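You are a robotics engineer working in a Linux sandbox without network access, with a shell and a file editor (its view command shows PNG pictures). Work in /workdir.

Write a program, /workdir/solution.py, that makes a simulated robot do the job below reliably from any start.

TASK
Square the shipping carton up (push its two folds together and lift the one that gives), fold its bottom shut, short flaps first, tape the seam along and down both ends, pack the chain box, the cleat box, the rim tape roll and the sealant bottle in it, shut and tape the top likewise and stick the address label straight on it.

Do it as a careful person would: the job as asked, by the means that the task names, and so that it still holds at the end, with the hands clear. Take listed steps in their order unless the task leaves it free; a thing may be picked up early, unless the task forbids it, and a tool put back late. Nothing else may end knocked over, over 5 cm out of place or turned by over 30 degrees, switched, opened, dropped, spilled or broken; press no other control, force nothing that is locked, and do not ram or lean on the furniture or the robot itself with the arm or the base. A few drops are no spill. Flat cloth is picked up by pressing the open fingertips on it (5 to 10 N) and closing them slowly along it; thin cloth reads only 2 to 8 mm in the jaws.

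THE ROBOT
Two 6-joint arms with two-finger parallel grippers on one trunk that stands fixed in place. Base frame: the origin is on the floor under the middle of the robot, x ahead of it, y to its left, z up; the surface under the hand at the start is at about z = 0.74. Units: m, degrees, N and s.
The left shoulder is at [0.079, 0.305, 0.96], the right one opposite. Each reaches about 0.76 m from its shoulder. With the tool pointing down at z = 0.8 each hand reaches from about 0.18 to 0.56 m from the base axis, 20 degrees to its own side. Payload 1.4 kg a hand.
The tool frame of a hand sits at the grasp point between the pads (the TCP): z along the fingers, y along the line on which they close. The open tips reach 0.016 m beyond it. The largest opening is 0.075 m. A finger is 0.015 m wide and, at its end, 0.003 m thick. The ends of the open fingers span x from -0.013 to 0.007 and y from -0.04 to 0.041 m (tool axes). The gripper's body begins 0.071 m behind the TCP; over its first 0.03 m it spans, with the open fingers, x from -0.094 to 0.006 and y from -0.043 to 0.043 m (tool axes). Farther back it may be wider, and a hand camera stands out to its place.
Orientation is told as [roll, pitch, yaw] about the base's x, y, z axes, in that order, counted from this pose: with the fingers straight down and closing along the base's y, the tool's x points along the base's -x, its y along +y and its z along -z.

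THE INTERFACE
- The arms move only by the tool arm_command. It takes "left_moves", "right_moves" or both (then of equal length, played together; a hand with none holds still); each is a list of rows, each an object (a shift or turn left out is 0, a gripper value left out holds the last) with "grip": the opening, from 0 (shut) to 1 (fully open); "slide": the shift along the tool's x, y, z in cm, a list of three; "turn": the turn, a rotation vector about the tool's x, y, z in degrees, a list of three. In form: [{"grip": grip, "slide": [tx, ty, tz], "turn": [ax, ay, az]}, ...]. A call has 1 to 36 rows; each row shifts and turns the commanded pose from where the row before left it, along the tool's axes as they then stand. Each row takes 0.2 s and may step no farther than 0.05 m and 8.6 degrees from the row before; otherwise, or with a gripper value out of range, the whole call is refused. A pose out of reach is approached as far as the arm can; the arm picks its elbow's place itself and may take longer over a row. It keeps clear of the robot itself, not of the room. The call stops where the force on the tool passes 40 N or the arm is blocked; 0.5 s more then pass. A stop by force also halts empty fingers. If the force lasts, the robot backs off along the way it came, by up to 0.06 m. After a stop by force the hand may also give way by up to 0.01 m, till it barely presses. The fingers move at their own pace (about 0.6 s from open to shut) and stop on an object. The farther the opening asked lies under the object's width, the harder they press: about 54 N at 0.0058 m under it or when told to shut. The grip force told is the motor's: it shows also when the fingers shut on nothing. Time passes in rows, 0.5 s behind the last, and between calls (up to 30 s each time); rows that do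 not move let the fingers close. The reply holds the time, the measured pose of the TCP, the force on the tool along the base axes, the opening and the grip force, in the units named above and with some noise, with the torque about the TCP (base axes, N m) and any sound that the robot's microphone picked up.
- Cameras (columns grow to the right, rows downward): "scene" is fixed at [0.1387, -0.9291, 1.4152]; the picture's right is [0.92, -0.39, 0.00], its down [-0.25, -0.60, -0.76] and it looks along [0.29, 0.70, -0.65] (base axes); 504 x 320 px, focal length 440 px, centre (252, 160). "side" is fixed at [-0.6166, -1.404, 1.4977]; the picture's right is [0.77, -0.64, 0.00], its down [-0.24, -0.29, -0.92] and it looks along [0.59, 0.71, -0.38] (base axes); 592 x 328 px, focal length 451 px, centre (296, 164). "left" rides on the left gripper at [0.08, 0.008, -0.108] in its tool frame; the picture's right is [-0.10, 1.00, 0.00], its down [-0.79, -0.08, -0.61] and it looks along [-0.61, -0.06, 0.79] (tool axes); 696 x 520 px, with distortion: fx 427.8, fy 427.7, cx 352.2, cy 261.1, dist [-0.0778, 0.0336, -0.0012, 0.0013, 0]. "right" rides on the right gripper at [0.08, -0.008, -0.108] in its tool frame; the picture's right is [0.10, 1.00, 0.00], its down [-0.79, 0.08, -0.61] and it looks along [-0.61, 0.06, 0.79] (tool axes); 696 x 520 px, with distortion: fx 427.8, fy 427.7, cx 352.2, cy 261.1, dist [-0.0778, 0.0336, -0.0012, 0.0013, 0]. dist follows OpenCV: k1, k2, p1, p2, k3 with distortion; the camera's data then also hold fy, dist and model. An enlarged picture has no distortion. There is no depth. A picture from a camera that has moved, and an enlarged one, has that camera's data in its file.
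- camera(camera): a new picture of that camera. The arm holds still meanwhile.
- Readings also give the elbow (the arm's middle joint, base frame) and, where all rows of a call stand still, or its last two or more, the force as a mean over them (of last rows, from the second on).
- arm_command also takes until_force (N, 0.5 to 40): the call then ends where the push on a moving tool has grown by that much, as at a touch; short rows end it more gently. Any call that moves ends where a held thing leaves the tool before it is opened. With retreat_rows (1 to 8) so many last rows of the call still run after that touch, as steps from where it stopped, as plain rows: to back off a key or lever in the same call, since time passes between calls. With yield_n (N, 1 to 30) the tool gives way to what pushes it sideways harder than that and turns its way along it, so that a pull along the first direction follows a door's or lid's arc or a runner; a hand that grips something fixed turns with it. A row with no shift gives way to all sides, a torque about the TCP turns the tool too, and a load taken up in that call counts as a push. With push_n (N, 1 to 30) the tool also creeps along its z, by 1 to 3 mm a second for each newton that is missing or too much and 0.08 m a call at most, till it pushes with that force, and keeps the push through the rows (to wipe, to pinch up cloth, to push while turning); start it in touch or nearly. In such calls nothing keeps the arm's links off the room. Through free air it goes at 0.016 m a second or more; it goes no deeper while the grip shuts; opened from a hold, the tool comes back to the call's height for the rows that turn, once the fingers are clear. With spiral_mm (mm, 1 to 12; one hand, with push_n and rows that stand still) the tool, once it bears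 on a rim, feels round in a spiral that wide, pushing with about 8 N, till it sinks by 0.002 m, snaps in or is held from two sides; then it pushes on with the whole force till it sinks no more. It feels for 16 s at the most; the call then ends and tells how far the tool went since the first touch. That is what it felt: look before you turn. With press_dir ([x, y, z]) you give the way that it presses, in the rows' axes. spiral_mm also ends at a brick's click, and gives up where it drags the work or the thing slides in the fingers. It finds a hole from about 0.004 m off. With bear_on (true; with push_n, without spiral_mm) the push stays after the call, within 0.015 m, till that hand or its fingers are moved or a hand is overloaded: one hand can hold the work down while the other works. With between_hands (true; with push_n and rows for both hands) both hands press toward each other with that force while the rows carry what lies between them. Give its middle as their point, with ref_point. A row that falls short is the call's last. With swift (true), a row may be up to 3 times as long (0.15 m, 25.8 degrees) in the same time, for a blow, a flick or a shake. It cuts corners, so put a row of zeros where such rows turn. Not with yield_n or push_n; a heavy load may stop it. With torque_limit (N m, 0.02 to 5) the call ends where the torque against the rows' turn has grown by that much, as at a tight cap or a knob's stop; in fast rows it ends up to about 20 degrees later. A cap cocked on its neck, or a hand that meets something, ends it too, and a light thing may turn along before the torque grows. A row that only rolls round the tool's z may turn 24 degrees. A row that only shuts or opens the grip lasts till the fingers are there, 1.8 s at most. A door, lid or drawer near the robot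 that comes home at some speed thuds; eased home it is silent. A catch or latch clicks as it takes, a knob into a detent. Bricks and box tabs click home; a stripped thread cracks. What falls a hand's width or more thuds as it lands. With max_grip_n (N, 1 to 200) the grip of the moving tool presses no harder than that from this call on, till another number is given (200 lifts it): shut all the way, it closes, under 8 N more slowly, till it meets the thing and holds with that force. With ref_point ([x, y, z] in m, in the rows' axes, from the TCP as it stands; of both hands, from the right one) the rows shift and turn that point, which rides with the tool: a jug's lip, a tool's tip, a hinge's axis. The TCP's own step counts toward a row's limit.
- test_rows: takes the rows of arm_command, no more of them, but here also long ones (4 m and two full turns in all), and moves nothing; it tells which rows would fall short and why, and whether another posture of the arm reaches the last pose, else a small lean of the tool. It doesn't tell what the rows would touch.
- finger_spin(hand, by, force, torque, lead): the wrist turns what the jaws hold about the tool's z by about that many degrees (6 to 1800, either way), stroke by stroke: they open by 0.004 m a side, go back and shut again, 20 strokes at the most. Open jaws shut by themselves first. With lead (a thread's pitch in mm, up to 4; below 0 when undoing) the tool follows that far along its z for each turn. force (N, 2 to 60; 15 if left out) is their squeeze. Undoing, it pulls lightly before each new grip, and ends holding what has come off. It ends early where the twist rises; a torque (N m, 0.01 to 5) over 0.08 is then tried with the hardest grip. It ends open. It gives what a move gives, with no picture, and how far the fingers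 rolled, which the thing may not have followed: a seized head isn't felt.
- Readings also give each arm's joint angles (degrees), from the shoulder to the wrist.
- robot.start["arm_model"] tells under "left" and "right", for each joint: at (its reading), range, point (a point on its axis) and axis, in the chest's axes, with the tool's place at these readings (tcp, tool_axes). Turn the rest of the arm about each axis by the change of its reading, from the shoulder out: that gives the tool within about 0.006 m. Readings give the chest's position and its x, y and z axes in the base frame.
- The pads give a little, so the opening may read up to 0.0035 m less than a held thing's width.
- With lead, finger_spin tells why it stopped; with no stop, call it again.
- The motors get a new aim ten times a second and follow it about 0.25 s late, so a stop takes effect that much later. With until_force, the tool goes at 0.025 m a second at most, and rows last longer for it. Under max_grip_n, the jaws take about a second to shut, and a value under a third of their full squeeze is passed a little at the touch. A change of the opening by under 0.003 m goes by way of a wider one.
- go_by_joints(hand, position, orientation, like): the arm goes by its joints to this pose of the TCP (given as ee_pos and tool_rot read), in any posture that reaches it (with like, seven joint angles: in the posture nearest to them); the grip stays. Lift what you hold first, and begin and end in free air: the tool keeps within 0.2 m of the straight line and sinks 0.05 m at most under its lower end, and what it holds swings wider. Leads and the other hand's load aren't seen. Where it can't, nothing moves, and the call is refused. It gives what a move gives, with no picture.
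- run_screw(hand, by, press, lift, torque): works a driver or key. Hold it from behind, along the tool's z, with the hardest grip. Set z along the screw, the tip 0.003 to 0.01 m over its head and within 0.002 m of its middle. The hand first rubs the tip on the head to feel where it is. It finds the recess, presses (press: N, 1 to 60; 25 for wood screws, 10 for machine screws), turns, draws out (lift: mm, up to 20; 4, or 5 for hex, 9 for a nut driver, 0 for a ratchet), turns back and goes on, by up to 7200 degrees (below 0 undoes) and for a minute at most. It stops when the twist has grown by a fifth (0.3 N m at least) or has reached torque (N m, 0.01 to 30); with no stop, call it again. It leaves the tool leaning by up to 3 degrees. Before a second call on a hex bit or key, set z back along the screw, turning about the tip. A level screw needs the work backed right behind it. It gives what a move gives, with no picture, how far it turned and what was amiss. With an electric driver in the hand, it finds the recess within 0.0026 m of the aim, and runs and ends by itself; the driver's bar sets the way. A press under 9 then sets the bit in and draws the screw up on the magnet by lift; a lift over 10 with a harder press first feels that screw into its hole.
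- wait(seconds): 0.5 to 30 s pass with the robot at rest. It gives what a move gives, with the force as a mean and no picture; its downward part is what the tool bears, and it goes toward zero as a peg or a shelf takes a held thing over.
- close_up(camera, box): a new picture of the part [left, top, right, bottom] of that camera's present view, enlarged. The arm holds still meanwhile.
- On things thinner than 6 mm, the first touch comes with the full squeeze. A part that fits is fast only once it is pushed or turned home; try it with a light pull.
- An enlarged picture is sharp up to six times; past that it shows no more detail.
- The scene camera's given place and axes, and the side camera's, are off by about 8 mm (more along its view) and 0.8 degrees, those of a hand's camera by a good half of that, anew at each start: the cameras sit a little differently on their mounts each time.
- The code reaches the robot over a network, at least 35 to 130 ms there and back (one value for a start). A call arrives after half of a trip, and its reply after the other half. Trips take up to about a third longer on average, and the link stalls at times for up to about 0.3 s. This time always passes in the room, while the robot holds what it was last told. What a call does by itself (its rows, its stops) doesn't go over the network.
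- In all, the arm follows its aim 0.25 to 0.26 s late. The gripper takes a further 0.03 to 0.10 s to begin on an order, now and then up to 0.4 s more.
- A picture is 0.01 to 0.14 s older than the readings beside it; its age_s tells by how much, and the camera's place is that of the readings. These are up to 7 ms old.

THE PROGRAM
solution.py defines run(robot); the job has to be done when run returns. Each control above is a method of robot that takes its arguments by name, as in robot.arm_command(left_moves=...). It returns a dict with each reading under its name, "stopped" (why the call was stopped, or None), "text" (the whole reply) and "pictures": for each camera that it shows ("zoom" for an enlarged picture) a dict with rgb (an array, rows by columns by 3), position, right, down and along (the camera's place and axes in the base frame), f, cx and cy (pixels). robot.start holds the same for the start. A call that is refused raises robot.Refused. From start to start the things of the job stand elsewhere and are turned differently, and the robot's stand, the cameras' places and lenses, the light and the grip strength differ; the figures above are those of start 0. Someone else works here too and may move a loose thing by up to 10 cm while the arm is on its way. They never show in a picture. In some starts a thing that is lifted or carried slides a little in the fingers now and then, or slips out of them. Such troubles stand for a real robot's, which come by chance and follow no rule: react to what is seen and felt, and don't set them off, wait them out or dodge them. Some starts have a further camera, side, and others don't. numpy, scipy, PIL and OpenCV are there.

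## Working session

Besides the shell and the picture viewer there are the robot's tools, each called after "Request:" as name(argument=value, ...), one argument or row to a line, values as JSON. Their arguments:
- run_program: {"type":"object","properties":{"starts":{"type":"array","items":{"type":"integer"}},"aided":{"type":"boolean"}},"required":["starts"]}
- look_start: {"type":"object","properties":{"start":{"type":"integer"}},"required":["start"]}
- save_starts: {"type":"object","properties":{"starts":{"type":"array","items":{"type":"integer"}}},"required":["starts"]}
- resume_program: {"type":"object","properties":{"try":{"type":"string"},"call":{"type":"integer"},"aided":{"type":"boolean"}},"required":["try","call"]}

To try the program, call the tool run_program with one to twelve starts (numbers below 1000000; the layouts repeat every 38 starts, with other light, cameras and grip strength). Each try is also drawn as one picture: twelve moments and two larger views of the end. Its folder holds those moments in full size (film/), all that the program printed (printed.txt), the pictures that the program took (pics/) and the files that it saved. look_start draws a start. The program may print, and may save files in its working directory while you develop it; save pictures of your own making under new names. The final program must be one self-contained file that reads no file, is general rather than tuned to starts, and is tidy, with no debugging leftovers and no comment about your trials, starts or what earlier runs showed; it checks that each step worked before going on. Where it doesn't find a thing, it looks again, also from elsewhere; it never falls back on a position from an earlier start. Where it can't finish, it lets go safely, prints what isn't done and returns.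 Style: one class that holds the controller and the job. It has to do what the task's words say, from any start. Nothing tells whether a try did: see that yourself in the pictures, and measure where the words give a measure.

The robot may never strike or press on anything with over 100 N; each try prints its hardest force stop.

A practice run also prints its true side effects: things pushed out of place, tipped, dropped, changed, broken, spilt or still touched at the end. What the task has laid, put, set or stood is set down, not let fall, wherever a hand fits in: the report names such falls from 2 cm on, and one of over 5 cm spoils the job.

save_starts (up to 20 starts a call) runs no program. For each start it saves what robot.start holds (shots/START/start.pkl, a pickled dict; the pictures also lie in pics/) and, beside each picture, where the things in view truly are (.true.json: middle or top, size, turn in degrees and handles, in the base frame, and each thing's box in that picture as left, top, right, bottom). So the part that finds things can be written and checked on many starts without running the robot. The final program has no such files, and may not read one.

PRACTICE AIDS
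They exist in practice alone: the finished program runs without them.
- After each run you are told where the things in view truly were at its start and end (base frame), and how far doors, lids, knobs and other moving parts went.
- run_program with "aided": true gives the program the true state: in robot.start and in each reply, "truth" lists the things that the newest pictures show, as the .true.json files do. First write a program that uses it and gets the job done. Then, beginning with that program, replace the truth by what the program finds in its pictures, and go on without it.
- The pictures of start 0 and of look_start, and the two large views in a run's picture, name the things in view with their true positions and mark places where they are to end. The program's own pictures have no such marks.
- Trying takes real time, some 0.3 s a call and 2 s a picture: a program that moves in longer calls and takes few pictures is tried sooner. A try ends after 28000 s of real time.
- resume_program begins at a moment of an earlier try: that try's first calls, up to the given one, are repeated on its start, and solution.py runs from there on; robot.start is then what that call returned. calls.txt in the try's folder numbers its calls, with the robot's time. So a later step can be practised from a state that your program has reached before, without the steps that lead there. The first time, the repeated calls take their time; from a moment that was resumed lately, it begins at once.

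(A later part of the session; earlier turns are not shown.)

```bash
cd /workdir && sed -n 1200,1600p job.py
```

```text
                          self.on_flap(hand, long, rest - 8, away=0.01)] for hand in hands}, step=0.012)
        for hand in hands:
            self.things['carton'][9 + FLAPS.index((hand, long))] = rest
        for backer in set(HANDS) - set(hands):
            self.go(backer, *self.on_flap(backer, long, 0, away=0.025, radius=0)[:2])

    def fold_short_flaps(self):
        self.look_at_carton()
        self.rest('right')
        for hand in HANDS:
            self.travel(hand, *self.on_flap(hand, False, 0, away=0.017)[:2], grip=0)
        self.check_unmoved('carton')
        self.fold(False, HANDS, 153)

    def fold_long_flaps(self):
        self.look_at_carton()
        self.rest('right')
        for hand, backer in (HANDS, HANDS[::-1]):
            self.travel(hand, *self.on_flap(hand, True, 0, away=0.017)[:2], grip=0)
            self.travel(backer, *self.on_flap(backer, True, 0, away=0.017, radius=-0.012)[:2], grip=0)
            self.fold(True, [hand], 86)

    # ---- the goods ----

    @staticmethod
    def hold(name, pose, yaw, lean, offset=0., sideways=0):
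        """Pose of the fingertips that hold one of the goods by its top."""
        half, _, depth = GOODS[name]
        depth += 0.01 * (abs(sin(sideways)) - max(sin(lean), 0))
        return np.r_[pose[:2], TABLE + 2 * half[2] - depth] + heading(yaw) * offset, tool(yaw, lean, sideways, 0)

    @staticmethod
    def yaws(name, pose):
        """The ways that the hand may be turned to take one of the goods."""
        half = GOODS[name][0]
        return range(0, 360, 15) if half[0] == half[1] else pose[3] + np.array([0, 180])

    def grasps(self, hand, name, pose, styles, boxes):
        """The best way for a hand to take one of the goods at a pose: its worth, its style, the jaws' opening and the hand's pose."""
        options = []
        for play in (0.018, 0.01):
            opening = 2 * GOODS[name][0][1] + play
            body = hand_balls(opening)
            for style, yaw in itertools.product(styles, self.yaws(name, pose)):
                at, axes = self.hold(name, pose, yaw, *style)
                room = self.fit(hand, [(at, axes), (at + Z * 0.05, axes)], body, boxes)
                if room > -50:
                    room = min(room, 1000 * self.clutter_gap(self.balls(hand, self.solve(hand, at, axes)[0], body)) + 3)
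                options.append((min(room, 6) + 200 * (play - 0.018) - abs(style[2]) / 10 - abs(style[0]) / 40, style, opening, (at, axes)))
        return max(options, key=lambda option: option[0])

    def packing_grasp(self, name, pose, boxes):
        return self.grasps('right', name, pose, [(PACKING[name][2], PACKING[name][4], 0)], boxes)

    def any_grasps(self, name):
        """The hands that can take one of the goods, each with its grasps, the best first."""
        boxes = self.obstacles(name)
        ways = [(hand, *self.grasps(hand, name, self.things[name], [(lean, 0, sideways) for sideways in (0, -15, 15, -30, 30)], boxes))
                for hand in HANDS for lean in (0, -15, 15, -30)]
        return sorted(ways, key=lambda way: -way[1])

    def carry(self, hand, name, opening, take, put, over, fall):
        """Takes one of the goods at one pose and sets it down at another, coming in from over it."""
        half, weight, _ = GOODS[name]
        self.rest(HANDS[hand == 'left'])
        self.travel(hand, take[0] + Z * 0.05, take[1], grip=opening / SPAN)
        take = self.glance(name, hand)(*take)
        self.go(hand, take[0] + Z * 0.022, take[1], step=0.012)
        self.settle(hand)
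        self.shift(hand, -Z * 0.022, step=0.008)
        self.grip(hand, 0, 25)
        if abs(self.opening(hand) - 2 * half[1] + 0.001) > 0.008:
            raise Trouble(f'the {name} is not in the jaws as it should be')
        balls = goods_balls(name, self.things[name])
        self.cargo[hand] = np.c_[TIP + (balls[:, :3] - take[0]) @ take[1], balls[:, 3]]
        self.load[hand] = weight, self.cargo[hand][:, :3].mean(0)
        pose = self.things.pop(name)
        try:
            self.go(hand, take[0] + Z * 0.06, step=0.015)
            self.travel(hand, put[0] + Z * over, put[1])
            self.settle(hand)
            self.shift(hand, -Z * (over - fall - 0.015), step=0.012)
            self.settle(hand)
            self.shift(hand, -Z * 0.015, step=0.006)
        finally:
            point, axes = self.pose(hand)
            self.things[name] = np.r_[(point + axes @ (self.load[hand][1] - TIP))[:2], pose[2],
                                      pose[3] + azimuth(axes[:, 1]) - azimuth(take[1][:, 1]), pose[4:]]
            self.load[hand], self.cargo[hand] = (0, NONE), np.zeros((0, 4))
        self.move({hand: [self.goal[hand]]}, grip={hand: (self.opening(hand) + 0.009) / SPAN})
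        self.go(hand, put[0] + Z * over, step=0.012)
        self.rest(hand)

    def set_aside(self, name, zones, worth):
        """Moves one of the goods to the free place outside the zones that is worth most."""
        boxes, height, places = self.obstacles(name), GOODS[name][0][2], []
        others = [part[1:] for part in boxes]
        for x, y, yaw in block(np.arange(self.front + 0.035, 0.6, 0.02), np.arange(-0.4, 0.5, 0.02), [0] if name in ROUND else range(0, 180, 30)):
            pose = np.array([x, y, TABLE + height, yaw, 0, 0])
            balls = goods_balls(name, pose)
            room = min(box_gaps(balls, others).min(), self.clutter_gap(balls))
            if room > 0.012 and balls[:, 0].min() > self.front + 0.005 and (not zones or box_gaps(balls, stack(zones)).min() > 0.008):
                places.append((200 * min(room, 0.04) + worth(pose), pose))
        ways = self.any_grasps(name)
        for hand, ease, (lean, _, _), opening, take in ways:
            best = -np.inf, None
            for merit, pose in sorted(places, key=lambda place: -place[0]):
                if merit + 4 > best[0] and ease > min(0, ways[0][1] - 2):
                    room, _, _, put = self.grasps(hand, name, pose, [(lean, 0, 0)], boxes)
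                    if room > 0 and not zones:
                        room = min(room, self.packing_grasp(name, pose, boxes)[0])
                    if room > 0:
                        best = max(best, (merit + room, put), key=lambda option: option[0])
            if best[1]:
                return self.carry(hand, name, opening, take, best[1], 0.06, 0.001)
        raise Trouble(f'there is no free place for the {name}')

    def clear(self):
        """Moves the goods that lie where the carton is to be worked on."""
        def zones(name):
            reach = 0.03 + 2 * GOODS[name][0][2] + abs(by) / 2
            return [(SPOT, turn(Z, SEAM), np.array([0.185, 0.15, 0.3])),
                    (flat[:3] + heading(flat[3]) * (GABLE + by) / 2, axes_of(flat), np.array([0.18 + reach, 0.135, 0.3]))]

        flat = self.things['flat carton']
        by = self.best_shift(flat)
        for _ in range(2 * len(GOODS)):
            names = [name for name in GOODS if box_gaps(goods_balls(name, self.things[name]), stack(zones(name))).min() < 0]
            if not names:
                return
            name = max(names, key=lambda name: self.any_grasps(name)[0][1])
            start = self.look_for(name)
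            self.set_aside(name, zones(name), lambda pose: 30 * min(np.linalg.norm(pose[:2] - HANDOVER[:2]), 0.12)
                           - 10 * np.linalg.norm(pose[:2] - start[:2]))
            self.look_for(name)
        raise Trouble('the table cannot be cleared')

    def pack(self, name):
        along, across, lean, camera, offset = PACKING[name]
        self.look_at_carton()
        for _ in range(3):
            worth, _, opening, take = self.packing_grasp(name, self.look_for(name), self.obstacles(name))
            if worth > -1:
                break
            self.set_aside(name, [], lambda pose: -10 * np.linalg.norm(pose[:2] - HANDOVER[:2]))
        else:
            raise Trouble(f'the right hand cannot get at the {name}')
        top, seam = self.carton
        place = top + heading(seam) * along + heading(seam - 90) * across - heading(seam + camera) * offset
        at, axes = self.hold(name, place, seam + camera, lean, offset)
        self.carry('right', name, opening, take, (at + Z * 0.008, axes), 0.185, 0.004 if name == 'sealant bottle' else 0.028)
        del self.things[name]

    # ---- the tape gun ----

    def gun_grasp(self, pose):
        """The hand's pose on the handle of the lying gun; the jaws turn the gun by what the wrist falls short of."""
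        for extra in (0, 4, 8, 12, 16, 20, 24):
            at, axes = pose[:3] + turn(Z, pose[3]) @ GUN_GRASP, turn(Z, pose[3] + extra) @ GUN_HOLD
            if self.margin('right', [(at, axes), (at - axes[:, 2] * 0.08, axes)]) > 6:
                break
        return at, axes

    def take_gun(self):
        lying = self.look_for('tape gun')
        if self.gun_home is None:
            self.gun_home = lying
        self.work_with('right', NONE)
        at, axes = self.gun_grasp(np.r_[lying[:2], TABLE + 0.029, lying[3:]])
        self.travel('right', at - axes[:, 2] * 0.08, axes, grip=1)
        at, axes = self.glance('tape gun', 'right')(at, axes)
        self.go('right', at - axes[:, 2] * 0.03, axes, step=0.015)
        self.settle('right')
        self.shift('right', axes[:, 2] * 0.03, step=0.01)
        self.grip('right', 0)
        if abs(self.opening('right') - 0.021) > 0.006:
            raise Trouble('the tape gun is not in the jaws as it should be')
        del self.things['tape gun']
        self.load['right'] = 4.5, (X * 0.02 - GUN_GRASP) @ GUN_HOLD
        self.cargo['right'] = np.c_[(GUN_BALLS[:, :3] - GUN_GRASP) @ GUN_HOLD, GUN_BALLS[:, 3]]
        self.work_with('right', (ROLLER - GUN_GRASP) @ GUN_HOLD)
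        self.go('right', self.goal['right'][0] + Z * 0.1, step=0.015)

    def gun_at(self, along, up, tilt, force=NONE):
        """Pose of the roller over the seam, from the middle of the carton's top; the handle leads by tilt."""
        top, seam = self.carton
        way = heading(seam)
        x, y = -Z * cos(tilt) - way * sin(tilt), Z * sin(tilt) - way * cos(tilt)
        return top + Z * up + way * along, np.column_stack([x, y, cross(x, y)]) @ GUN_HOLD, force

    def put_gun_back(self):
        self.work_with('right', NONE)
        at, axes = self.gun_grasp(np.r_[self.gun_home[:2], TABLE + 0.029, self.gun_home[3:]])
        self.travel('right', at + Z * 0.07, axes)
        self.go('right', at + Z * 0.015, step=0.01)
        self.go('right', at, step=0.005)
        self.load['right'], self.cargo['right'] = (0, NONE), np.zeros((0, 4))
        self.things['tape gun'] = self.gun_home
        self.go('right', at)
        self.grip('right', 1)
        self.shift('right', -axes[:, 2] * 0.08)
        self.work_with('right', TIP)

    def hold_down(self):
        """Presses both long flaps shut with the open fingers of the left hand, near the far end of the seam."""
        top, seam = self.carton
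        at, axes = top + Z * 0.008 + heading(seam) * 0.065, tool(seam, -40, 0, 0)
        self.travel('left', at + Z * 0.07, axes, grip=0.7)
        self.move({'left': [(at + Z * up, axes, -Z * force) for up, force in ((0.03, 0), (0.016, 5), (0.008, 9), (0, 14))]}, step=0.005)
        if self.pose('left')[0][2] > at[2] + 0.012:
            raise Trouble('the long flaps do not lie flat')
        self.things['carton'][11:] = 90

    def brace(self):
        """Holds the shut carton down with a fingertip of the left hand, beside the seam."""
        top, seam = self.carton
        at, axes = top + Z * 0.009 + heading(seam - 90) * 0.056, tool(seam, -37, -37, 0)
        self.travel('left', at + Z * 0.025, axes, grip=0)
        self.move({'left': [(at, axes), (at, axes, -Z * 14)]}, step=0.006)

    def lift_off(self, hand):
        at, axes = self.pose(hand)
        self.move({hand: [(at, axes), (at + Z * 0.035, axes)]}, step=0.01)

    def tape(self):
        """Tapes the seam from half way up the near end to half way down the far end, while the left hand holds the carton."""
        def roll(along, up, tilt, forward=0, down=0):
            """Leads the roller on, and learns from where it gets to where the carton's face is and how the arm strays."""
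            at, axes, force = self.gun_at(along, up, tilt, way * forward - Z * down)
            self.go('right', at + offset, axes, force, step=0.004)
            miss = self.pose('right')[0] - at - offset
            if np.linalg.norm(miss) > 0.025:
                raise Trouble('the tape gun is caught')
            if bool(forward) != bool(down):
                offset[:] += unit(force) * np.clip(miss @ unit(force), -0.008, 0.008) - aside * 0.6 * ((miss + offset) @ aside)
            if 'snap' in self.heard and tilt > 0 and up > -0.05:
                raise Trouble('the tape has torn')

        gaping = min(self.look_at_carton()[11:]) < 80
        way, aside, offset = heading(self.carton[1]), heading(self.carton[1] - 90), np.zeros(3)
        end, over = LONG + BOARD / 2 + ROLLER_RADIUS, BOARD / 2 + ROLLER_RADIUS
        self.take_gun()
        (self.hold_down if gaping else self.brace)()
        self.travel('right', *self.gun_at(-end - 0.025, -0.05, 15)[:2])
        self.heard = ''
        for stage in ((-end - 0.003, -0.05, 15), (-end, -0.05, 15, 5), (-end, -0.045, 15, 5), (-end, -0.003, 15, 5), (-end, over, 15, 2, 0.1),
                      (-0.1, over, 15, 1, 6), (-0.09, over, 15, 0, 7), (-0.065, over, 15, 0, 7), (-0.03, over, 15, 0, 7)):
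            roll(*stage)
        if 'rip' not in self.heard:
            raise Trouble('the tape has not stuck')
        if gaping:
            self.lift_off('left')
            self.brace()
        for stage in ((0, over, 22, 0, 7), (0.035, over, 30, 0, 7), (0.07, over, 41, 0, 7), (0.1, over, 50, 0, 7), (0.112, over - 0.002, 50, 0.5, 3),
                      (end + 0.008, 0.004, 50)):
            roll(*stage)
        self.settle('right')
        for stage in ((end + 0.006, -0.006, 50), (end, -0.006, 50, -5), (end, -0.015, 50, -5), (end, -0.035, 50, -5), (end, -0.055, 50, -5)):
            roll(*stage)
        for tilt in (35, 27, 20):
            if 'snap' not in self.heard:
                roll(end, -0.055, tilt, -4)
        self.go('right', *self.gun_at(end + 0.04, -0.04, 25), step=0.008)
        self.lift_off('left')
        self.rest('left')
        self.put_gun_back()
        self.check_tape()

    def check_tape(self):
        """Makes sure that the tape, which is redder than the board beside it, shows along the seam and on both ends."""
        self.things['carton'][11:] = 90
        top, seam = self.carton
        strip = np.array([[along, 0, 0.002] for along in np.linspace(-0.085, 0.085, 12)]
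                         + [[side * (LONG + 0.002), 0, -down] for side in (-1, 1) for down in (0.015, 0.028)])
        normals = np.array([Z] * 12 + [-X, -X, X, X]) @ turn(Z, seam).T
        points, views = top + strip @ turn(Z, seam).T, []
        for hand, leg in (('right', slice(12, 14)), ('left', slice(14, 16))):
            views += self.peer(hand, np.vstack([points[:12:5], *[points[leg] + normals[leg] * 0.004] * 5]), views)
        views += self.overviews(solids('carton', self.things['carton'])[0])
        self.find('carton', views, [self.things['carton']], 0.03, 6)
        top, seam = self.carton
        points, redder, seen = top + strip @ turn(Z, seam).T, 0, 0
        for view in views:
            place = self.camera_place(view)
            spots = pixels(view, place, points[:, None] + np.outer((0, -0.052, 0.052), heading(seam - 90)))
            rays = place[0] - points
            facing = ((rays * normals).sum(1) > 0.25 * np.linalg.norm(rays, axis=1)) & (sample(view.free, spots) > 250).all(1)
            red = sample(cv2.blur(view.tint[0].astype(np.float32), (3, 3)), spots)
            redder, seen = redder + facing * (red[:, 0] - red[:, 1:].mean(1)), seen + facing
        if (redder < 0.06 * seen).any():
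            raise Trouble('the tape does not cover the seam and both ends')

    # ---- the label ----

    def label(self):
        """Peels the label off by its loose end, lays it along the seam on one flap and presses it on."""
        def pinch(way, pitch, side):
            return frame(way * cos(pitch) - Z * sin(pitch), cross(way, Z) * side)

        def ways(pitch, side):
            peel, lay = pinch(ahead, pitch, side), pinch(-way, pitch, side)
            return ([(fed[:3] - ahead * back + Z * up, peel) for back, up in PEELING],
                    [(place + way * along + Z * up, lay) for along, up in LAYING])

        self.look_at_carton()
        fed = self.look_for('address label', swing=60)
        top, seam = self.carton
        ahead, way = heading(fed[3] + 90), heading(seam)
        place = top + Z * 0.0015 + heading(seam - 90) * 0.037
        body, boxes = self.body('left', 0.03), self.obstacles('address label', 'carton')
        peel, lay = max((ways(pitch, side) for pitch in (35, 42, 28, 49) for side in (1, -1)),
                        key=lambda poses: min(self.fit('left', sum(poses, []), body, boxes), 4))
        self.travel('left', *peel[0], grip=0.4)
        shifted = self.glance('address label', 'left')
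        peel = [shifted(*pose) for pose in peel]
        self.go('left', *peel[1], step=0.008)
        self.settle('left')
        self.shift('left', peel[2][0] - peel[1][0], step=0.005)
        self.grip('left', 0)
        self.move({'left': peel[3:]}, step=0.005)
        self.cargo['left'] = np.array([[*(TIP + Z * 0.03), 0.045], [*(TIP + Z * 0.06), 0.045]])
        self.travel('left', *lay[0])
        self.cargo['left'] = np.zeros((0, 4))
        self.settle('left')
        self.move({'left': [(*pose, self.goal['left'][2]) for pose in lay[1:]]}, step=0.004)
        dabbing = tool(seam, 25, 18, 150)
        self.travel('right', place - way * 0.005 + Z * 0.03, dabbing, grip=0)
        self.move({'right': [(place - way * 0.005 + Z * 0.003, dabbing), (place - way * 0.005, dabbing, -Z * 5)]}, step=0.005)
        self.grip('left', 0.12)
        self.shift('left', way * 0.025 + Z * 0.008, step=0.004)
        self.shift('left', way * 0.04 + Z * 0.04, step=0.01)
        self.rest('left')
        for along, across in block((0, 0.042, -0.042), (-0.022, 0.022), [0])[:, :2]:
            at = place + way * along + heading(seam - 90) * across
            self.move({'right': [(self.goal['right'][0] + Z * 0.015, dabbing), (at + Z * 0.015, dabbing), (at, dabbing),
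                                 (at, dabbing, -Z * 6)]}, step=0.006)
            self.call('wait', seconds=0.5)
        self.go('right', at + Z * 0.04, step=0.01)
        stuck = self.look_for('loose label', [np.r_[place, seam + 90, 0, 0]], 30)
        if abs(wrap(stuck[3] - seam - 90, 180)) > 8:
            raise Trouble('the label is askew')

    # ---- the job ----

    def let_go(self):
        """Eases off, puts down what the hands hold and takes them away."""
        self.move({hand: [self.pose(hand)] for hand in HANDS}, step=0.01)
        for hand in HANDS:
            if self.load[hand][0] > 4 and self.opening(hand) > 0.01:
                self.shift(hand, Z * 0.02, step=0.01)
                self.rest('left')
                self.put_gun_back()
            self.load[hand], self.cargo[hand] = (0, NONE), np.zeros((0, 4))
            self.work_with(hand, TIP)
            if self.reading[hand + '_grasp_force'] > 3 and self.opening(hand) > 0.001:
                self.grip(hand, self.opening(hand) / SPAN + 0.2)
            for by in (-self.goal[hand][1][:, 2] * 0.04, Z * 0.04, Z * 0.04):
                if self.margin(hand, [(self.goal[hand][0] + by, self.goal[hand][1])]) > 2:
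                    self.shift(hand, by, step=0.015)
        for hand in HANDS:
            self.rest(hand)

    def steps(self):
        return [('look over the table', self.survey), ('make room', self.clear), ('square the carton up', self.square),
                ('stand it on its head', self.stand_up), ('fold the short bottom flaps', self.fold_short_flaps),
                ('fold the long bottom flaps', self.fold_long_flaps), ('tape the bottom', self.tape),
                ('lay the carton down', self.lay_down), ('stand it on its bottom', self.stand_up),
                *((f'pack the {name}', functools.partial(self.pack, name)) for name in GOODS),
                ('fold the short top flaps', self.fold_short_flaps), ('fold the long top flaps', self.fold_long_flaps),
                ('tape the top', self.tape), ('stick the label on', self.label)]

    def attempt(self, title, step):
        """Tries a step a few times; tells whether it is done."""
        for self.failures in range(4):
            try:
                step()
                return True
            except Trouble as trouble:
                print(f'Trying to {title}: {trouble}')
            with contextlib.suppress(Trouble):
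                self.let_go()
        return False

    def run(self):
        steps = self.steps()
        while steps and self.attempt(*steps[0]):
            steps.pop(0)
        for hand in HANDS:
            with contextlib.suppress(Trouble):
                self.rest(hand)
        print('Not done: ' + ', '.join(title for title, _ in steps) if steps else 'The carton is packed, taped and labelled.')


def run(robot):
    Packer(robot).run()
```

```bash
cd /workdir && cat dev.py && cat ed.py L.sh && nproc && free -g
```

```text
"""practice wrapper: logging, truth, resume"""
import os; os.environ['OMP_NUM_THREADS']=os.environ['OPENBLAS_NUM_THREADS']='1'
import sys,time,pickle,traceback,copy; sys.path.insert(0,'/workdir')
from job import *
import job
cv2.setNumThreads(1)
np.set_printoptions(precision=3,suppress=True,linewidth=200)
_log=open('log.txt','w')
_tr=open('trace.txt','w')
def trace(*a): _tr.write(' '.join(str(x) for x in a)+'\n'); _tr.flush()
def log(*a): _log.write(' '.join(str(x) for x in a)+'\n'); _log.flush(); trace(*a)
job.print=log
def loads(path):
    out=[]
    with open(path,'rb') as f:
        while True:
            try: out.append(pickle.load(f))
            except EOFError: return out
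def dump(name,x):
    with open(name,'ab') as f: pickle.dump(x,f)
mm=lambda v:np.round(np.asarray(v)*1000).astype(int).tolist()
class Dev(Packer):
    loud=(); first=0; last=99; tries=4
    def __init__(s,robot,resume=None,**kw):
        s.truth={}; s.now={}; s.n=0; s.index=0; s.step=''
        super().__init__(robot)
        if resume:
            name,s.first=resume; f=s.first; s.__dict__.update(pickle.load(open(f'/workdir/runs/{name}/state{f}.pkl','rb'))); s.first=f
            log('resumed',s.t,robot.start.get('t'))
        s.t0=time.time(); s.__dict__.update(kw); s.take(robot.start); pickle.dump(robot.start,open('start.pkl','wb'))
    def take(s,r):
        if 'truth' in r:
            s.now={t['name'].replace('shipping carton ',''):t for t in r['truth']}; s.truth.update(s.now)
    def call(s,control,**kw):
        r=super().call(control,**kw); s.n+=1; s.take(r)
        if control=='go_by_joints': log('   resync',kw['hand'],r.get('stopped'))
        return r
    def steps(s): s.index=s.first; return super().steps()[s.first:s.last+1]
    def attempt(s,title,step):
        s.t=s.reading['t']; s.step=title
        pickle.dump({k:v for k,v in s.__dict__.items() if k not in('robot','reading','now','loud','last','tries','fits')},open(f'state{s.index}.pkl','wb'))
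        log('== %d %s [call %d, t %.0f, real %.0f, cpu %.0f]'%(s.index,title,s.n,s.t,time.time()-s.t0,time.process_time())); count=[0]
        def wrapped():
            count[0]+=1
            if count[0]>s.tries: raise SystemExit
            try: step()
            except Trouble as e: log('   !! TROUBLE',[f'{f.name}:{f.lineno}' for f in traceback.extract_tb(e.__traceback__) if 'job.py' in f.filename]); s.report('at',HANDS); s.angles(); raise
        ok=super().attempt(title,wrapped); s.angles(); s.index+=1
        if s.index>s.last: s.t=s.reading['t']; pickle.dump({k:v for k,v in s.__dict__.items() if k not in('robot','reading','now','loud','last','tries','fits')},open(f'state{s.index}.pkl','wb')); log('== end call',s.n)
        return ok
    def let_go(s):
        try: super().let_go()
        except Trouble as e: log('   !! LET_GO',e,[f'{f.name}:{f.lineno}' for f in traceback.extract_tb(e.__traceback__) if 'job.py' in f.filename]); raise
    def run(s):
        try: super().run()
        except SystemExit: log('gave up')
        except Exception: log(traceback.format_exc())
        import resource; log('finished t %.0f real %.0f cpu %.0f mem %d'%(s.reading['t'],time.time()-s.t0,time.process_time(),resource.getrusage(0).ru_maxrss//1024))
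    def line(s,tag,hands):
        t='   [%d] %s'%(s.n,tag)
        for h in hands:
            p,R=s.pose(h); g=s.goal[h]
            t+=' |%s %s e%s a%.0f F%s'%(h[0],mm(p),mm(p-g[0]),np.linalg.norm(turn_between(R,g[1])),np.round(s.felt(h)).astype(int).tolist())+(' w%.0f'%(s.opening(h)*1000) if s.opening(h)>.0005 else '')
        for l in s.reading.get('text','').split('\n'):
            if l and not l.startswith(('t:','left_','right_','chest','left joints','right joints','stops so far','stopped in')): t+=' // '+l[:90]
        return t.replace(', ',' ')
    def report(s,tag,hands): log(s.line(tag,hands))
    def move(s,ways,*a,**kw):
        super().move(ways,*a,**kw); f=sys._getframe(1); names=[]
        while f.f_code.co_name in('go','shift','travel','move','settle','roll','rest','push','<listcomp>'): names.append(f.f_code.co_name); f=f.f_back
        fn=f.f_code.co_name
        if 'rest' in names or fn=='peer': return
        if fn=='tape' and s.load['right'][0]>4 and 'right' in ways: return s.gun()
        g=lambda *ks:' '+' '.join('%s%.0f'%(k[0],s.now[k]['now']) for k in ks if k in s.now)
        end='top' if s.index>8 else 'bottom'
        trace(s.line(fn+':%d'%f.f_lineno,ways)+(g('right wall') if fn=='open_up' else g(*[k+' '+end+' flap' for k in('left','right','back','front')]) if fn in('fold','hold_down') else ''))
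    def angles(s):
        t=' '.join('%s=%.0f'%(k[0]+k.split()[1][0].upper(),v['now']) for k,v in sorted(s.now.items(),key=lambda a:a[0].split()[1:]+a[0].split()[:1]) if 'now' in v and k.split()[0] in('left','right','front','back'))
        c=s.now.get('shipping carton'); log('       ',t,c and (mm(c['centre']),c['yaw'],c['tilt']))
    def view_of(s,camera,picture):
        v=super().view_of(camera,picture); v.n=s.n
        if s.n: dump('views.pkl',(s.n,camera,{k:x for k,x in picture.items() if k!='rgb'},{k:x for k,x in s.reading.items() if k not in('pictures','truth')}))
        return v
    def refine(s,*a,**k):
        r=super().refine(*a,**k); s.fits=getattr(s,'fits',[])[-11:]+[r]
        f=sys._getframe(1).f_code.co_name
        if f in('glance','check_unmoved','check'):
            s.note(a[0],a[3],[a[1]],()); s.show(f,r,len(a[3]))
        return r
    offset=NONE
    def versus(s,name,pose):
        t=s.truth.get({'tape gun':'red tape gun','flat carton':'shipping carton','carton':'shipping carton','loose label':'address label'}.get(name,name))
        if not t: return ''
        if name=='carton':
            A=axes_of(pose); d=min((pose[:3]+A@(k*SHORT*(Y*cos(pose[7])+X*sin(pose[7]))+Z*(pose[6]+WALL/2)+Y*pose[8]/2)-t['centre'] for k in(1,-1)),key=np.linalg.norm)
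        else: d=pose[:3]-t['centre']
        return 'err %s %.1f'%(mm(d-s.offset),0 if name in ROUND else wrap(pose[3]-t['yaw'],180))+(' tilt %s'%t['tilt'] if t.get('tilt') and name!='carton' else '')
    def note(s,name,views,guesses,a):
        dump('finds.pkl',dict(n=s.n,name=name,views=[(v.n,v.camera) for v in views],guesses=guesses,args=a,things=copy.deepcopy(s.things),errors=dict(s.errors),mount=s.mount,fixtures=s.fixtures,truth=s.truth))
    def show(s,tag,f,n):
        pose=f.pose
        log(('   [%d] %s %s %dv %.2f/%d u%.1f %s %.0f %s %s'%(s.n,tag,f.name,n,f.share,f.visible,1000*f.unsure,mm(pose[:3]),pose[3],np.round(pose[7:]*np.r_[1,1000,1,1,1,1]).astype(int).tolist() if f.name=='carton' else '',s.versus(f.name,pose))).replace(', ',' '))
    def find(s,name,views,guesses,*a):
        s.fits=[]; s.note(name,views,guesses,a); ok=super().find(name,views,guesses,*a)
        s.show('found' if ok else 'MISSED',max(s.fits,key=lambda f:f.share-(f.unsure>.003)),len(views)); s.fits=[]
        return ok
    def calibrate(s,*a):
        f=super().calibrate(*a); s.show('calib',f,len(a[1])); return f
    def recalibrate(s,*a):
        super().recalibrate(*a)
        if 'shipping carton' in s.truth: s.offset=(s.things['flat carton'][:3]-s.truth['shipping carton']['centre'])*[1,1,0]
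        log('   recalib',mm(s.offset),*[np.round(s.errors[h][[0,1,2,3,4,5,12,13,14]],1).tolist() for h in HANDS]); log('   ',*[k.split()[-2 if 'box' in k else -1]+s.versus(k,p)[3:].replace(', ',' ') for k,p in s.things.items()])
    def map_table(s,v):
        super().map_table(v); log('   front %.3f'%s.front); cv2.imwrite('bare.png',np.clip(s.bare[::-1,::-1]*4000,0,255).astype(np.uint8))
    def carry(s,hand,name,opening,take,put,*a):
        log('   carry',hand,name,mm(take[0]),'->',mm(put[0]),'open',mm(opening)); super().carry(hand,name,opening,take,put,*a)
    def true_roller(s):
        g=s.now.get('red tape gun')
        if not g: return None
        c=np.array(g['centre']); h=np.array(g['handles'][0]); G0=s.pose('right')[1]@GUN_HOLD.T
        gz=G0[:,2]; v=h-c; v=unit(v-gz*(v@gz)); gx=turn(gz,-np.degrees(np.arctan2(.017,.09)))@-v
        return c+np.column_stack([gx,cross(gz,gx),gz])@ROLLER+s.offset
    def gun(s):
        r=s.true_roller(); top,seam=s.carton; f=lambda p:mm([(p-top)@heading(seam),(p-top)@heading(seam-90),p[2]-top[2]]); F=s.felt('right')
        trace(('   [%d] roller goal %s read %s true %s F %s %s'%(s.n,f(s.goal['right'][0]),f(s.pose('right')[0]),None if r is None else f(r),np.round([F@heading(seam),F@heading(seam-90),F[2]]).astype(int).tolist(),''.join(l[6:] for l in s.reading['text'].split('\n') if 'heard' in l))).replace(', ',' '))
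    def check_tape(s):
        def tracer(f,ev,arg):
            if f.f_code.co_name!='check_tape' or 'job.py' not in f.f_code.co_filename: return None
            if ev=='return' and 'seen' in f.f_locals: L=f.f_locals; log('   tape',np.round(100*L['redder']/np.maximum(L['seen'],1)).astype(int),L['seen'])
            return tracer
        sys.settrace(tracer)
        try: super().check_tape()
        finally: sys.settrace(None)
    def hold_down(s):
        s.picture('right'); super().hold_down()
"""edit helper: from ed import *; rep(a,b); save()"""
s=open('/workdir/job.py').read()
def rep(a,b,count=1):
    global s
    assert s.count(a)>=1,'missing: '+a
    assert count==0 or s.count(a)==count,'%d times: %s'%(s.count(a),a)
    s=s.replace(a,b)
def between(a,b):
    i=s.index(a); return s[i:s.index(b,i)]
def swap(a,b,new): rep(between(a,b),new)
def save(): compile(s,'job.py','exec'); open('/workdir/job.py','w').write(s)
#!/bin/bash
# L.sh run-number [start] [grep pattern] [width]
cd /workdir; for d in runs/$1_start${2:-*}; do echo "## $d"; grep -E "${3:-.}" $d/${F:-log}.txt | cut -c1-${4:-170}; done
2
               total        used        free      shared  buff/cache   available
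Mem:               3           0           3           0           0           3
Swap:              0           0           0
```

```bash
cd /workdir && for s in 24 28; do echo "#### $s"; awk '/^== 6/{p=1} p' runs/068_start$s/trace.txt | head -62 | cut -c1-190; done
```

```text
#### 24
== 6 tape the bottom [call 371, t 748, real 686, cpu 64]
   [379] found carton 4v 0.85/513 u0.3 [406 -153 739] 136 [1 3 92 92 54 53] err [3 1 -2] 0.5
   [385] found tape gun 3v 0.72/132 u0.5 [447 -623 769] 10  err [-1 3 0] -0.5
   [387] take_gun:1369 |r [347 -659 845] e[0 0 3] a1 F[1 0 0] w75
   [388] glance tape gun 1v 1.00/95 u0.6 [448 -626 769] 10  err [1 1 0] -0.0
   [389] take_gun:1371 |r [369 -658 798] e[-1 0 2] a0 F[0 0 0] w75
   [390] take_gun:1373 |r [382 -655 773] e[0 0 4] a0 F[0 0 0] w75
   [392] take_gun:1381 |r [596 -635 869] e[1 2 0] a0 F[0 0 0] w22
   [396] hold_down:1407 |l [359 -106 1001] e[2 3 2] a0 F[0 0 -1] w53 l94 r93 b53 f53
   [397] hold_down:1408 |l [358 -109 933] e[0 1 4] a0 F[1 -1 -15] w52 l94 r93 b89 f90
   [398] roller goal [-143 0 -50] read [-147 4 -46] true [-146 4 -44] F [0 0 0] 
   [399] roller goal [-121 0 -50] read [-124 1 -47] true [-124 0 -45] F [0 0 0] 
   [400] roller goal [-118 0 -50] read [-118 2 -46] true [-119 1 -45] F [5 0 -1] 
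   [401] roller goal [-118 -1 -45] read [-118 0 -45] true [-118 -1 -44] F [5 0 0]  rip
   [402] roller goal [-118 -1 -3] read [-117 -4 -2] true [-118 -5 -1] F [5 1 -1]  rip rip
   [403] roller goal [-117 1 13] read [-96 3 13] true [-98 2 15] F [1 0 -1] 
   [404] roller goal [-99 1 13] read [-86 1 15] true [-87 0 15] F [0 1 -7]  rip
   [405] roller goal [-89 1 13] read [-86 1 15] true [-86 -1 14] F [0 0 -7] 
   [406] roller goal [-64 1 15] read [-77 -1 14] true [-77 -3 14] F [1 0 -6]  rip
   [407] roller goal [-29 1 14] read [-41 -1 15] true [-42 -3 14] F [1 0 -6]  rip
   [408] lift_off:1422 |l [360 -107 963] e[2 1 -4] a1 F[-1 0 1] w53
   [410] brace:1417 |l [446 -113 955] e[3 2 0] a0 F[0 -1 0]
   [411] brace:1418 |l [443 -114 932] e[0 1 2] a0 F[0 -1 -14]
   [412] roller goal [1 1 15] read [-5 -3 14] true [-7 -4 14] F [0 0 -7]  rip
   [413] roller goal [36 3 14] read [30 -2 13] true [26 -4 14] F [0 0 -6]  rip
   [414] roller goal [71 4 13] read [65 -2 12] true [62 -2 14] F [1 0 -6]  rip
   [415] roller goal [101 6 12] read [96 0 11] true [92 0 14] F [0 1 -7]  rip
   [416] roller goal [113 6 9] read [120 7 6] true [118 8 8] F [-1 2 -3] 
   [417] roller goal [128 6 2] read [126 3 3] true [125 5 5] F [0 1 0] 
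   [418] roller goal [128 6 2] read [128 8 3] true [126 10 7] F [0 1 0] 
   [419] roller goal [128 6 2] read [128 7 3] true [125 9 6] F [0 0 -1] 
   [420] roller goal [126 6 -8] read [125 6 -4] true [125 8 -3] F [0 0 0] 
   [421] roller goal [120 6 -8] read [113 6 5] true [111 8 9] F [-5 0 -2]  rip
   [422] roller goal [113 2 -17] read [62 -25 11] true [61 -24 15] F [1 -2 0]  snap
   !! TROUBLE ['tape:1458', 'roll:1432']
   [422] at |l [446 -114 933] e[3 1 3] a0 F[0 -1 -14] |r [342 -130 932] e[18 -56 28] a11 F[-2 -1 0] w22 // heard: snap
        bB=90 fB=90 lB=94 rB=93 bT=1 bW=92 lW=88 rW=88 ([363, -212, 869], -43.0, 90)
Trying to tape the bottom: the tape gun is caught
   [423] let_go:1546 |l [449 -113 936] e[2 1 3] a0 F[0 -1 -1] |r [341 -130 935] e[-1 0 2] a0 F[1 0 0] w22
   [424] let_go:1558 |l [450 -81 955] e[4 1 -2] a0 F[0 0 0]
   [425] let_go:1558 |l [449 -80 1000] e[3 2 3] a0 F[0 -1 -1]
   [426] let_go:1558 |l [449 -80 1040] e[3 2 2] a0 F[0 -1 -1]
   [427] let_go:1549 |r [343 -131 951] e[1 -1 -2] a0 F[-1 0 1] w22
   [431] put_gun_back:1393 |r [380 -653 842] e[0 -2 3] a1 F[1 0 0] w22
   [432] put_gun_back:1394 |r [380 -654 788] e[0 -2 4] a1 F[1 0 -1] w22
   [433] put_gun_back:1395 |r [380 -653 774] e[0 -1 5] a1 F[1 0 -1] w22
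   [434] put_gun_back:1398 |r [381 -653 774] e[1 -1 5] a1 F[1 0 0] w22
   [436] put_gun_back:1400 |r [346 -658 841] e[-1 1 -1] a1 F[0 0 0] w75
   [437] let_go:1558 |r [332 -664 859] e[-3 -1 -3] a1 F[1 0 0] w75
   [438] let_go:1558 |r [333 -662 898] e[-2 1 -4] a1 F[0 0 1] w75
   [439] let_go:1558 |r [335 -663 939] e[0 0 -3] a1 F[0 0 1] w75
   [448] found carton 4v 0.89/528 u0.3 [408 -157 739] 137 [1 2 92 92 87 89] err [2 1 -2] -0.4
   [454] found tape gun 3v 0.78/130 u0.4 [447 -620 769] 13  err [1 0 0] -0.0
   [456] take_gun:1369 |r [350 -660 847] e[0 0 6] a0 F[1 0 -1] w75
   [457] glance tape gun 1v 1.00/93 u0.6 [446 -620 769] 13  err [0 0 0] 0.1
   [458] take_gun:1371 |r [368 -656 801] e[-1 -1 5] a0 F[1 0 -1] w75
   [459] take_gun:1372 |r [370 -656 797] e[1 0 1] a1 F[1 0 -1] w75
   [460] take_gun:1373 |r [379 -653 768] e[-2 0 -1] a1 F[2 0 -2] w75
   [462] take_gun:1381 |r [593 -638 867] e[-2 0 -2] a1 F[0 0 0] w22
   [465] brace:1417 |l [449 -114 956] e[3 3 1] a1 F[0 -1 0]
   [466] brace:1418 |l [448 -114 933] e[3 3 3] a1 F[0 -2 -15]
   [468] roller goal [-144 0 -50] read [-145 0 -49] true [-147 0 -48] F [0 0 0] 
#### 28
== 6 tape the bottom [call 320, t 696, real 650, cpu 62]
   [328] found carton 4v 0.85/550 u0.3 [400 -165 741] 137 [2 -1 92 92 53 54] err [4 0 0] 0.2
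   [334] found tape gun 3v 0.78/184 u0.5 [504 -631 769] 10  err [1 0 0] -0.1
   [336] take_gun:1369 |r [405 -666 840] e[0 2 -2] a0 F[0 0 1] w74
   [337] glance tape gun 1v 1.00/99 u0.6 [502 -632 769] 10  err [-1 -1 0] -0.0
   [338] take_gun:1371 |r [423 -664 796] e[-1 0 0] a0 F[0 0 0] w74
   [339] take_gun:1373 |r [436 -660 768] e[0 1 -1] a0 F[0 0 0] w74
   [341] take_gun:1381 |r [650 -642 864] e[1 1 -5] a1 F[0 0 0] w22
   [345] hold_down:1407 |l [351 -121 1000] e[-2 -1 1] a0 F[0 0 0] w53 l93 r93 b53 f53
   [346] hold_down:1408 |l [353 -120 936] e[0 0 7] a0 F[1 -1 -16] w53 l93 r93 b90 f90
   [348] roller goal [-143 0 -50] read [-176 24 -7] true None F [-1 1 -5]  thud
   resync right stopped (right hand): the held thing left the tool; the commanded pose is now the measured one
   [350] roller goal [-122 0 -50] read [-155 28 -8] true None F [0 0 -5] 
   !! TROUBLE ['tape:1447', 'roll:1432']
   [350] at |l [363 -133 958] e[10 -13 29] a6 F[1 -1 -18] w53 |r [533 -249 913] e[44 -2 42] a9 F[0 0 -5]
        bB=74 fB=74 lB=93 rB=93 fT=1 lT=-0 bW=93 lW=87 rW=87 ([357, -224, 869], -42.0, 90)
Trying to tape the bottom: the tape gun is caught
   [351] let_go:1546 |l [379 -153 1073] e[17 -20 115] a20 F[6 -8 -14] w53 |r [575 -252 968] e[42 -4 55] a10 F[1 0 -5]
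   [352] let_go:1558 |l [356 -129 1094] e[15 -16 107] a21 F[5 -7 -14] w53
   [353] let_go:1558 |l [345 -117 1124] e[3 -3 98] a20 F[6 -8 -15] w53
   [354] let_go:1558 |l [338 -102 1163] e[-4 11 97] a20 F[6 -9 -16] w53
   [355] let_go:1558 |r [467 -246 1129] e[0 0 -2] a1 F[0 0 0]
   [356] let_go:1558 |r [466 -249 1170] e[-1 -3 -1] a1 F[2 1 -1]
   [357] let_go:1558 |r [468 -249 1211] e[1 -3 -1] a1 F[1 0 0]
   resync left None
   [370] found carton 4v 0.63/448 u0.4 [406 -173 741] 137 [1 1 92 92 90 89] err [1 2 0] -1.1
Traceback (most recent call last):
  File "/workdir/dev.py", line 55, in run
    try: super().run()
         ~~~~~~~~~~~^^
  File "/workdir/job.py", line 1585, in run
    while steps and self.attempt(*steps[0]):
                    ~~~~~~~~~~~~^^^^^^^^^^^
  File "/workdir/dev.py", line 48, in attempt
    ok=super().attempt(title,wrapped); s.angles(); s.index+=1
  File "/workdir/job.py", line 1575, in attempt
    step()
    ~~~~^^
  File "/workdir/dev.py", line 46, in wrapped
    try: step()
         ~~~~^^
  File "/workdir/job.py", line 1441, in tape
    self.take_gun()
    ~~~~~~~~~~~~~^^
  File "/workdir/job.py", line 1364, in take_gun
    lying = self.look_for('tape gun')
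  File "/workdir/job.py", line 878, in look_for
    guesses, views = guesses or [self.things[name]], []
                                 ~~~~~~~~~~~^^^^^^
KeyError: 'tape gun'

finished t 813 real 747 cpu 67 mem 192
```

```bash
cd /workdir && echo "#### 23"; awk '/^== 15/{p=1} p' runs/068_start23/trace.txt | head -36 | cut -c1-190; echo "#### 16"; awk '/^== 13/{p=1} p' runs/068_start16/trace.txt | head -50 | cut -c1-230
```

```text
#### 23
== 15 tape the top [call 719, t 1579, real 1728, cpu 94]
   [727] found carton 4v 0.88/515 u0.3 [405 -157 741] 133 [-3 1 92 92 52 51] err [1 0 -1] -0.6
   [733] found tape gun 3v 0.97/160 u0.3 [443 -522 770] 17  err [-1 1 1] -0.3
   [735] take_gun:1369 |r [346 -565 843] e[-3 6 1] a0 F[0 0 -1] w74
   [736] glance tape gun 1v 1.00/98 u0.6 [445 -523 770] 17  err [0 0 1] -0.1
   [737] take_gun:1371 |r [368 -560 799] e[-2 4 3] a1 F[0 0 -1] w74
   [738] take_gun:1372 |r [369 -564 795] e[-1 0 -1] a1 F[0 0 -1] w74
   [739] take_gun:1372 |r [371 -564 795] e[0 0 -1] a2 F[0 1 0] w74
   [740] take_gun:1373 |r [384 -559 770] e[1 1 1] a2 F[0 0 -1] w74
   [742] take_gun:1381 |r [589 -512 867] e[-3 4 -2] a1 F[-1 0 0] w22
   [746] hold_down:1407 |l [360 -112 930] e[0 -1 6] a0 F[1 -1 -1] w53 l93 r94 b53 f53
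   [747] hold_down:1408 |l [360 -112 862] e[0 -1 8] a0 F[2 -2 -17] w52 l93 r94 b90 f90
   [748] roller goal [-143 0 -50] read [-141 4 -48] true [-139 -1 -51] F [0 0 -1] 
   [749] roller goal [-121 0 -50] read [-120 3 -49] true [-118 -3 -52] F [0 0 0] 
   [750] roller goal [-118 0 -50] read [-120 4 -45] true [-118 -2 -50] F [5 0 -1]  rip
   [751] roller goal [-120 -3 -45] read [-120 3 -43] true [-119 -2 -48] F [5 -1 1] 
   [752] roller goal [-120 -4 -3] read [-120 -1 -2] true [-118 -6 -7] F [5 0 0]  rip rip
   [753] roller goal [-120 -4 13] read [-113 0 14] true [-113 -6 11] F [1 0 -1] 
   [754] roller goal [-102 -4 13] read [-116 -8 14] true [-114 -15 8] F [2 1 -6]  rip
   [755] roller goal [-92 -4 13] read [-122 -23 6] true [-120 -29 0] F [2 1 -5] 
   !! TROUBLE ['tape:1447', 'roll:1432']
   [755] at |l [359 -112 862] e[-1 -1 8] a0 F[2 -2 -17] w52 |r [471 -262 852] e[7 -35 -7] a6 F[-1 2 -5] w22
        fB=90 lB=90 bT=90 fT=90 lT=93 rT=94 bW=93 lW=87 ([467, -97, 795], -46.0, 90)
Trying to tape the top: the tape gun is caught
   [756] let_go:1546 |l [357 -112 858] e[-1 0 -4] a1 F[0 1 1] w53 |r [472 -262 853] e[1 0 1] a1 F[0 0 -1] w22
   [757] let_go:1558 |l [342 -96 893] e[1 -2 0] a0 F[0 0 1] w53
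   [758] let_go:1558 |l [342 -94 929] e[1 -1 -4] a0 F[0 1 1] w53
   [759] let_go:1558 |l [341 -95 970] e[0 -2 -3] a1 F[0 0 1] w53
   [760] let_go:1549 |r [473 -260 874] e[2 2 2] a1 F[0 0 -1] w22
   [764] put_gun_back:1393 |r [379 -554 843] e[-1 5 4] a1 F[0 0 0] w22
   [765] put_gun_back:1394 |r [378 -554 788] e[-3 5 4] a1 F[0 0 -1] w22
   [766] put_gun_back:1395 |r [378 -555 773] e[-2 4 4] a1 F[0 0 -1] w22
   [767] put_gun_back:1398 |r [376 -557 770] e[-5 2 1] a1 F[1 1 -1] w22
   [769] put_gun_back:1400 |r [344 -561 838] e[-5 8 -4] a1 F[-1 0 1] w75
   [770] let_go:1558 |r [332 -566 858] e[-4 7 -4] a1 F[-1 0 1] w75
   [771] let_go:1558 |r [332 -566 898] e[-4 8 -4] a1 F[-1 0 1] w75
#### 16
== 13 fold the short top flaps [call 691, t 1453, real 1653, cpu 90]
   [698] found carton 4v 0.89/572 u0.4 [405 -160 741] 135 [-4 0 0 -3 -4 1] err [-1 3 -1] -0.2
   [701] fold_short_flaps:1210 |l [317 -69 901] e[0 -4 2] a1 F[1 0 0]
   [703] fold_short_flaps:1210 |r [497 -251 898] e[-3 -1 -1] a1 F[0 0 0]
   [707] check_unmoved carton 4v 0.89/405 u0.4 [406 -162 741] 135 [-3 1 -1 -2 -2 2] err [1 1 -1] -0.2
   [708] fold:1187 |l [328 -80 903] e[-1 -3 4] a1 F[1 0 -1] |r [490 -242 895] e[2 -4 -4] a0 F[0 0 0] l-0 r3 b0 f0
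   [709] fold:1187 |l [337 -89 904] e[1 -5 5] a1 F[2 -1 -1] |r [479 -233 894] e[-1 -3 -5] a1 F[-2 1 0] l8 r13 b0 f0
   [710] fold:1187 |l [344 -96 903] e[0 -3 5] a1 F[3 -3 -3] |r [471 -228 892] e[-2 -5 -6] a1 F[-3 3 -1] l16 r20 b0 f0
   [711] fold:1187 |l [351 -102 899] e[-1 -3 6] a1 F[3 -3 -3] |r [465 -222 889] e[-1 -7 -6] a1 F[-3 4 -1] l26 r30 b0 f0
   [712] fold:1187 |l [361 -111 892] e[2 -5 4] a1 F[3 -2 -3] |r [459 -214 885] e[0 -6 -3] a1 F[-3 3 -2] l40 r42 b0 f0
   [713] fold:1187 |l [366 -117 886] e[1 -3 7] a1 F[3 -3 -5] |r [453 -208 877] e[1 -8 -2] a1 F[-3 3 -4] l50 r55 b0 f0
   [714] fold:1187 |l [371 -123 875] e[2 -5 5] a1 F[2 -2 -6] |r [449 -204 866] e[2 -8 -4] a2 F[-2 3 -4] l67 r72 b0 f0
   [715] fold:1187 |l [374 -126 863] e[1 -6 3] a1 F[0 0 -6] |r [447 -201 855] e[3 -9 -4] a2 F[-2 2 -4] l83 r87 b0 f0
   [716] fold:1187 |l [368 -118 837] e[-6 5 -12] a3 F[0 1 -5] |r [447 -201 844] e[5 -11 -3] a2 F[-1 1 -4] l118 r102 b0 f0
   [717] fold:1187 |l [367 -118 826] e[-7 5 -12] a3 F[0 1 -4] |r [448 -202 837] e[7 -11 1] a3 F[0 1 -4] l129 r112 b0 f0
   [718] fold:1187 |l [367 -119 820] e[-6 2 -6] a2 F[-1 1 -4] |r [441 -194 825] e[-2 -2 0] a0 F[1 -1 -3] l133 r120 b0
   [719] fold:1187 |l [365 -117 812] e[-5 1 -3] a1 F[-1 1 -3] |r [444 -196 814] e[-3 -1 0] a0 F[1 -1 -2] l141 r129 b0
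   [720] fold:1187 |l [361 -113 806] e[-4 0 2] a1 F[-1 1 -4] |r [451 -201 806] e[-1 -1 1] a0 F[2 -2 -3] l149 r141
   [721] fold:1187 |l [357 -111 804] e[-2 -5 8] a0 F[-1 1 -4] |r [457 -208 797] e[0 -1 1] a0 F[2 -2 -2] l154 r154
   [722] fold:1187 |l [357 -112 804] e[-2 -5 9] a0 F[-1 2 -4] |r [457 -208 797] e[0 -1 1] a0 F[2 -2 -2] l154 r154
   [723] fold:1187 |l [357 -111 804] e[-2 -5 8] a0 F[-2 2 -4] |r [457 -208 797] e[0 -1 1] a0 F[2 -2 -2] l154 r154
   [724] fold:1187 |l [356 -112 804] e[-2 -5 8] a0 F[-2 2 -5] |r [457 -208 797] e[0 -1 1] a0 F[2 -2 -2] l154 r154
   [725] fold:1187 |l [356 -111 804] e[-2 -5 8] a1 F[-2 3 -5] |r [457 -208 797] e[0 -1 1] a0 F[2 -2 -2] l154 r154
   [726] fold:1187 |l [357 -111 804] e[-2 -5 9] a1 F[-2 3 -5] |r [457 -208 797] e[0 -1 1] a0 F[2 -2 -2] l154 r154
   !! TROUBLE ['fold_short_flaps:1212', 'fold:1196']
   [726] at |l [357 -111 804] e[-2 -5 9] a1 F[-2 3 -5] |r [457 -208 797] e[0 -1 1] a0 F[2 -2 -2]
        bB=90 fB=90 lB=90 rB=90 lT=154 rT=154 bW=93 lW=87 rW=87 ([459, -101, 795], -45.0, 90)
Trying to fold the short top flaps: a flap does not give
   [727] let_go:1546 |l [364 -122 811] e[7 -11 7] a2 F[-1 1 0] |r [452 -203 798] e[-6 5 1] a2 F[1 -1 -1]
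   [728] let_go:1558 |l [354 -109 847] e[8 -11 6] a2 F[-1 1 0]
   [729] let_go:1558 |l [348 -100 880] e[1 -2 -1] a0 F[0 0 0]
   [730] let_go:1558 |l [348 -101 919] e[2 -3 -2] a0 F[0 0 1]
   [731] let_go:1558 |r [450 -218 833] e[-9 6 -1] a2 F[1 -1 0]
   [732] let_go:1558 |r [457 -220 869] e[-3 4 -4] a1 F[0 -1 1]
   [733] let_go:1558 |r [456 -221 908] e[-4 3 -5] a1 F[0 -1 1]
   [746] found carton 4v 0.79/543 u0.3 [404 -162 741] 134 [-3 -2 2 0 -3 1] err [0 2 -1] -0.5
   [749] fold_short_flaps:1210 |l [319 -70 904] e[1 -5 5] a1 F[1 0 -1]
   [751] fold_short_flaps:1210 |r [497 -249 901] e[-4 2 2] a0 F[1 0 -1]
   [755] check_unmoved carton 4v 0.78/389 u0.5 [406 -163 741] 135 [-3 -1 1 0 -2 2] err [1 0 -1] -0.4
   [756] fold:1187 |l [330 -81 902] e[0 -4 3] a1 F[1 0 0] |r [485 -239 898] e[-3 -1 -1] a1 F[0 0 0] l91 r90 b0 f0
   [757] fold:1187 |l [344 -97 913] e[7 -12 14] a3 F[1 -1 -1] |r [465 -221 894] e[-16 9 -5] a4 F[0 0 0] l91 r90 b0 f0
   [758] fold:1187 |l [351 -103 907] e[6 -11 10] a2 F[1 -1 -1] |r [455 -214 892] e[-18 9 -6] a4 F[0 0 0] l91 r90 b0 f0
   [759] fold:1187 |l [357 -109 901] e[5 -10 8] a2 F[1 0 -1] |r [445 -207 889] e[-21 10 -6] a5 F[0 0 -1] l91 r90 b0 f0
   [760] fold:1187 |l [362 -112 890] e[3 -5 3] a1 F[1 -1 -1] |r [438 -202 882] e[-21 7 -7] a5 F[0 0 -1] l91 r90 b0 f0
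   [761] fold:1187 |l [365 -115 877] e[-1 -1 -2] a1 F[1 -1 -1] |r [433 -196 873] e[-19 5 -6] a4 F[0 0 -1] l91 r90 b0 f0
   [762] fold:1187 |l [367 -116 864] e[-4 2 -6] a2 F[1 -1 -2] |r [431 -194 864] e[-16 2 -6] a3 F[0 0 -1] l91 r90 b0 f0
   [763] fold:1187 |l [368 -118 852] e[-5 3 -8] a2 F[1 -1 -2] |r [431 -193 852] e[-13 0 -7] a2 F[0 0 -1] l93 r90 b0 f0
   [764] fold:1187 |l [371 -121 843] e[-4 1 -6] a2 F[1 0 -2] |r [432 -194 841] e[-11 -3 -6] a2 F[0 0 -1] l105 r101 b0 f0
   [765] fold:1187 |l [371 -121 833] e[-4 2 -5] a2 F[1 0 -2] |r [433 -194 831] e[-9 -3 -5] a2 F[1 0 -1] l118 r111 b0 f0
   [766] fold:1187 |l [371 -121 823] e[-3 1 -3] a2 F[0 0 -3] |r [440 -196 823] e[-4 -3 -2] a1 F[1 0 -2] l128 r120 b0
```

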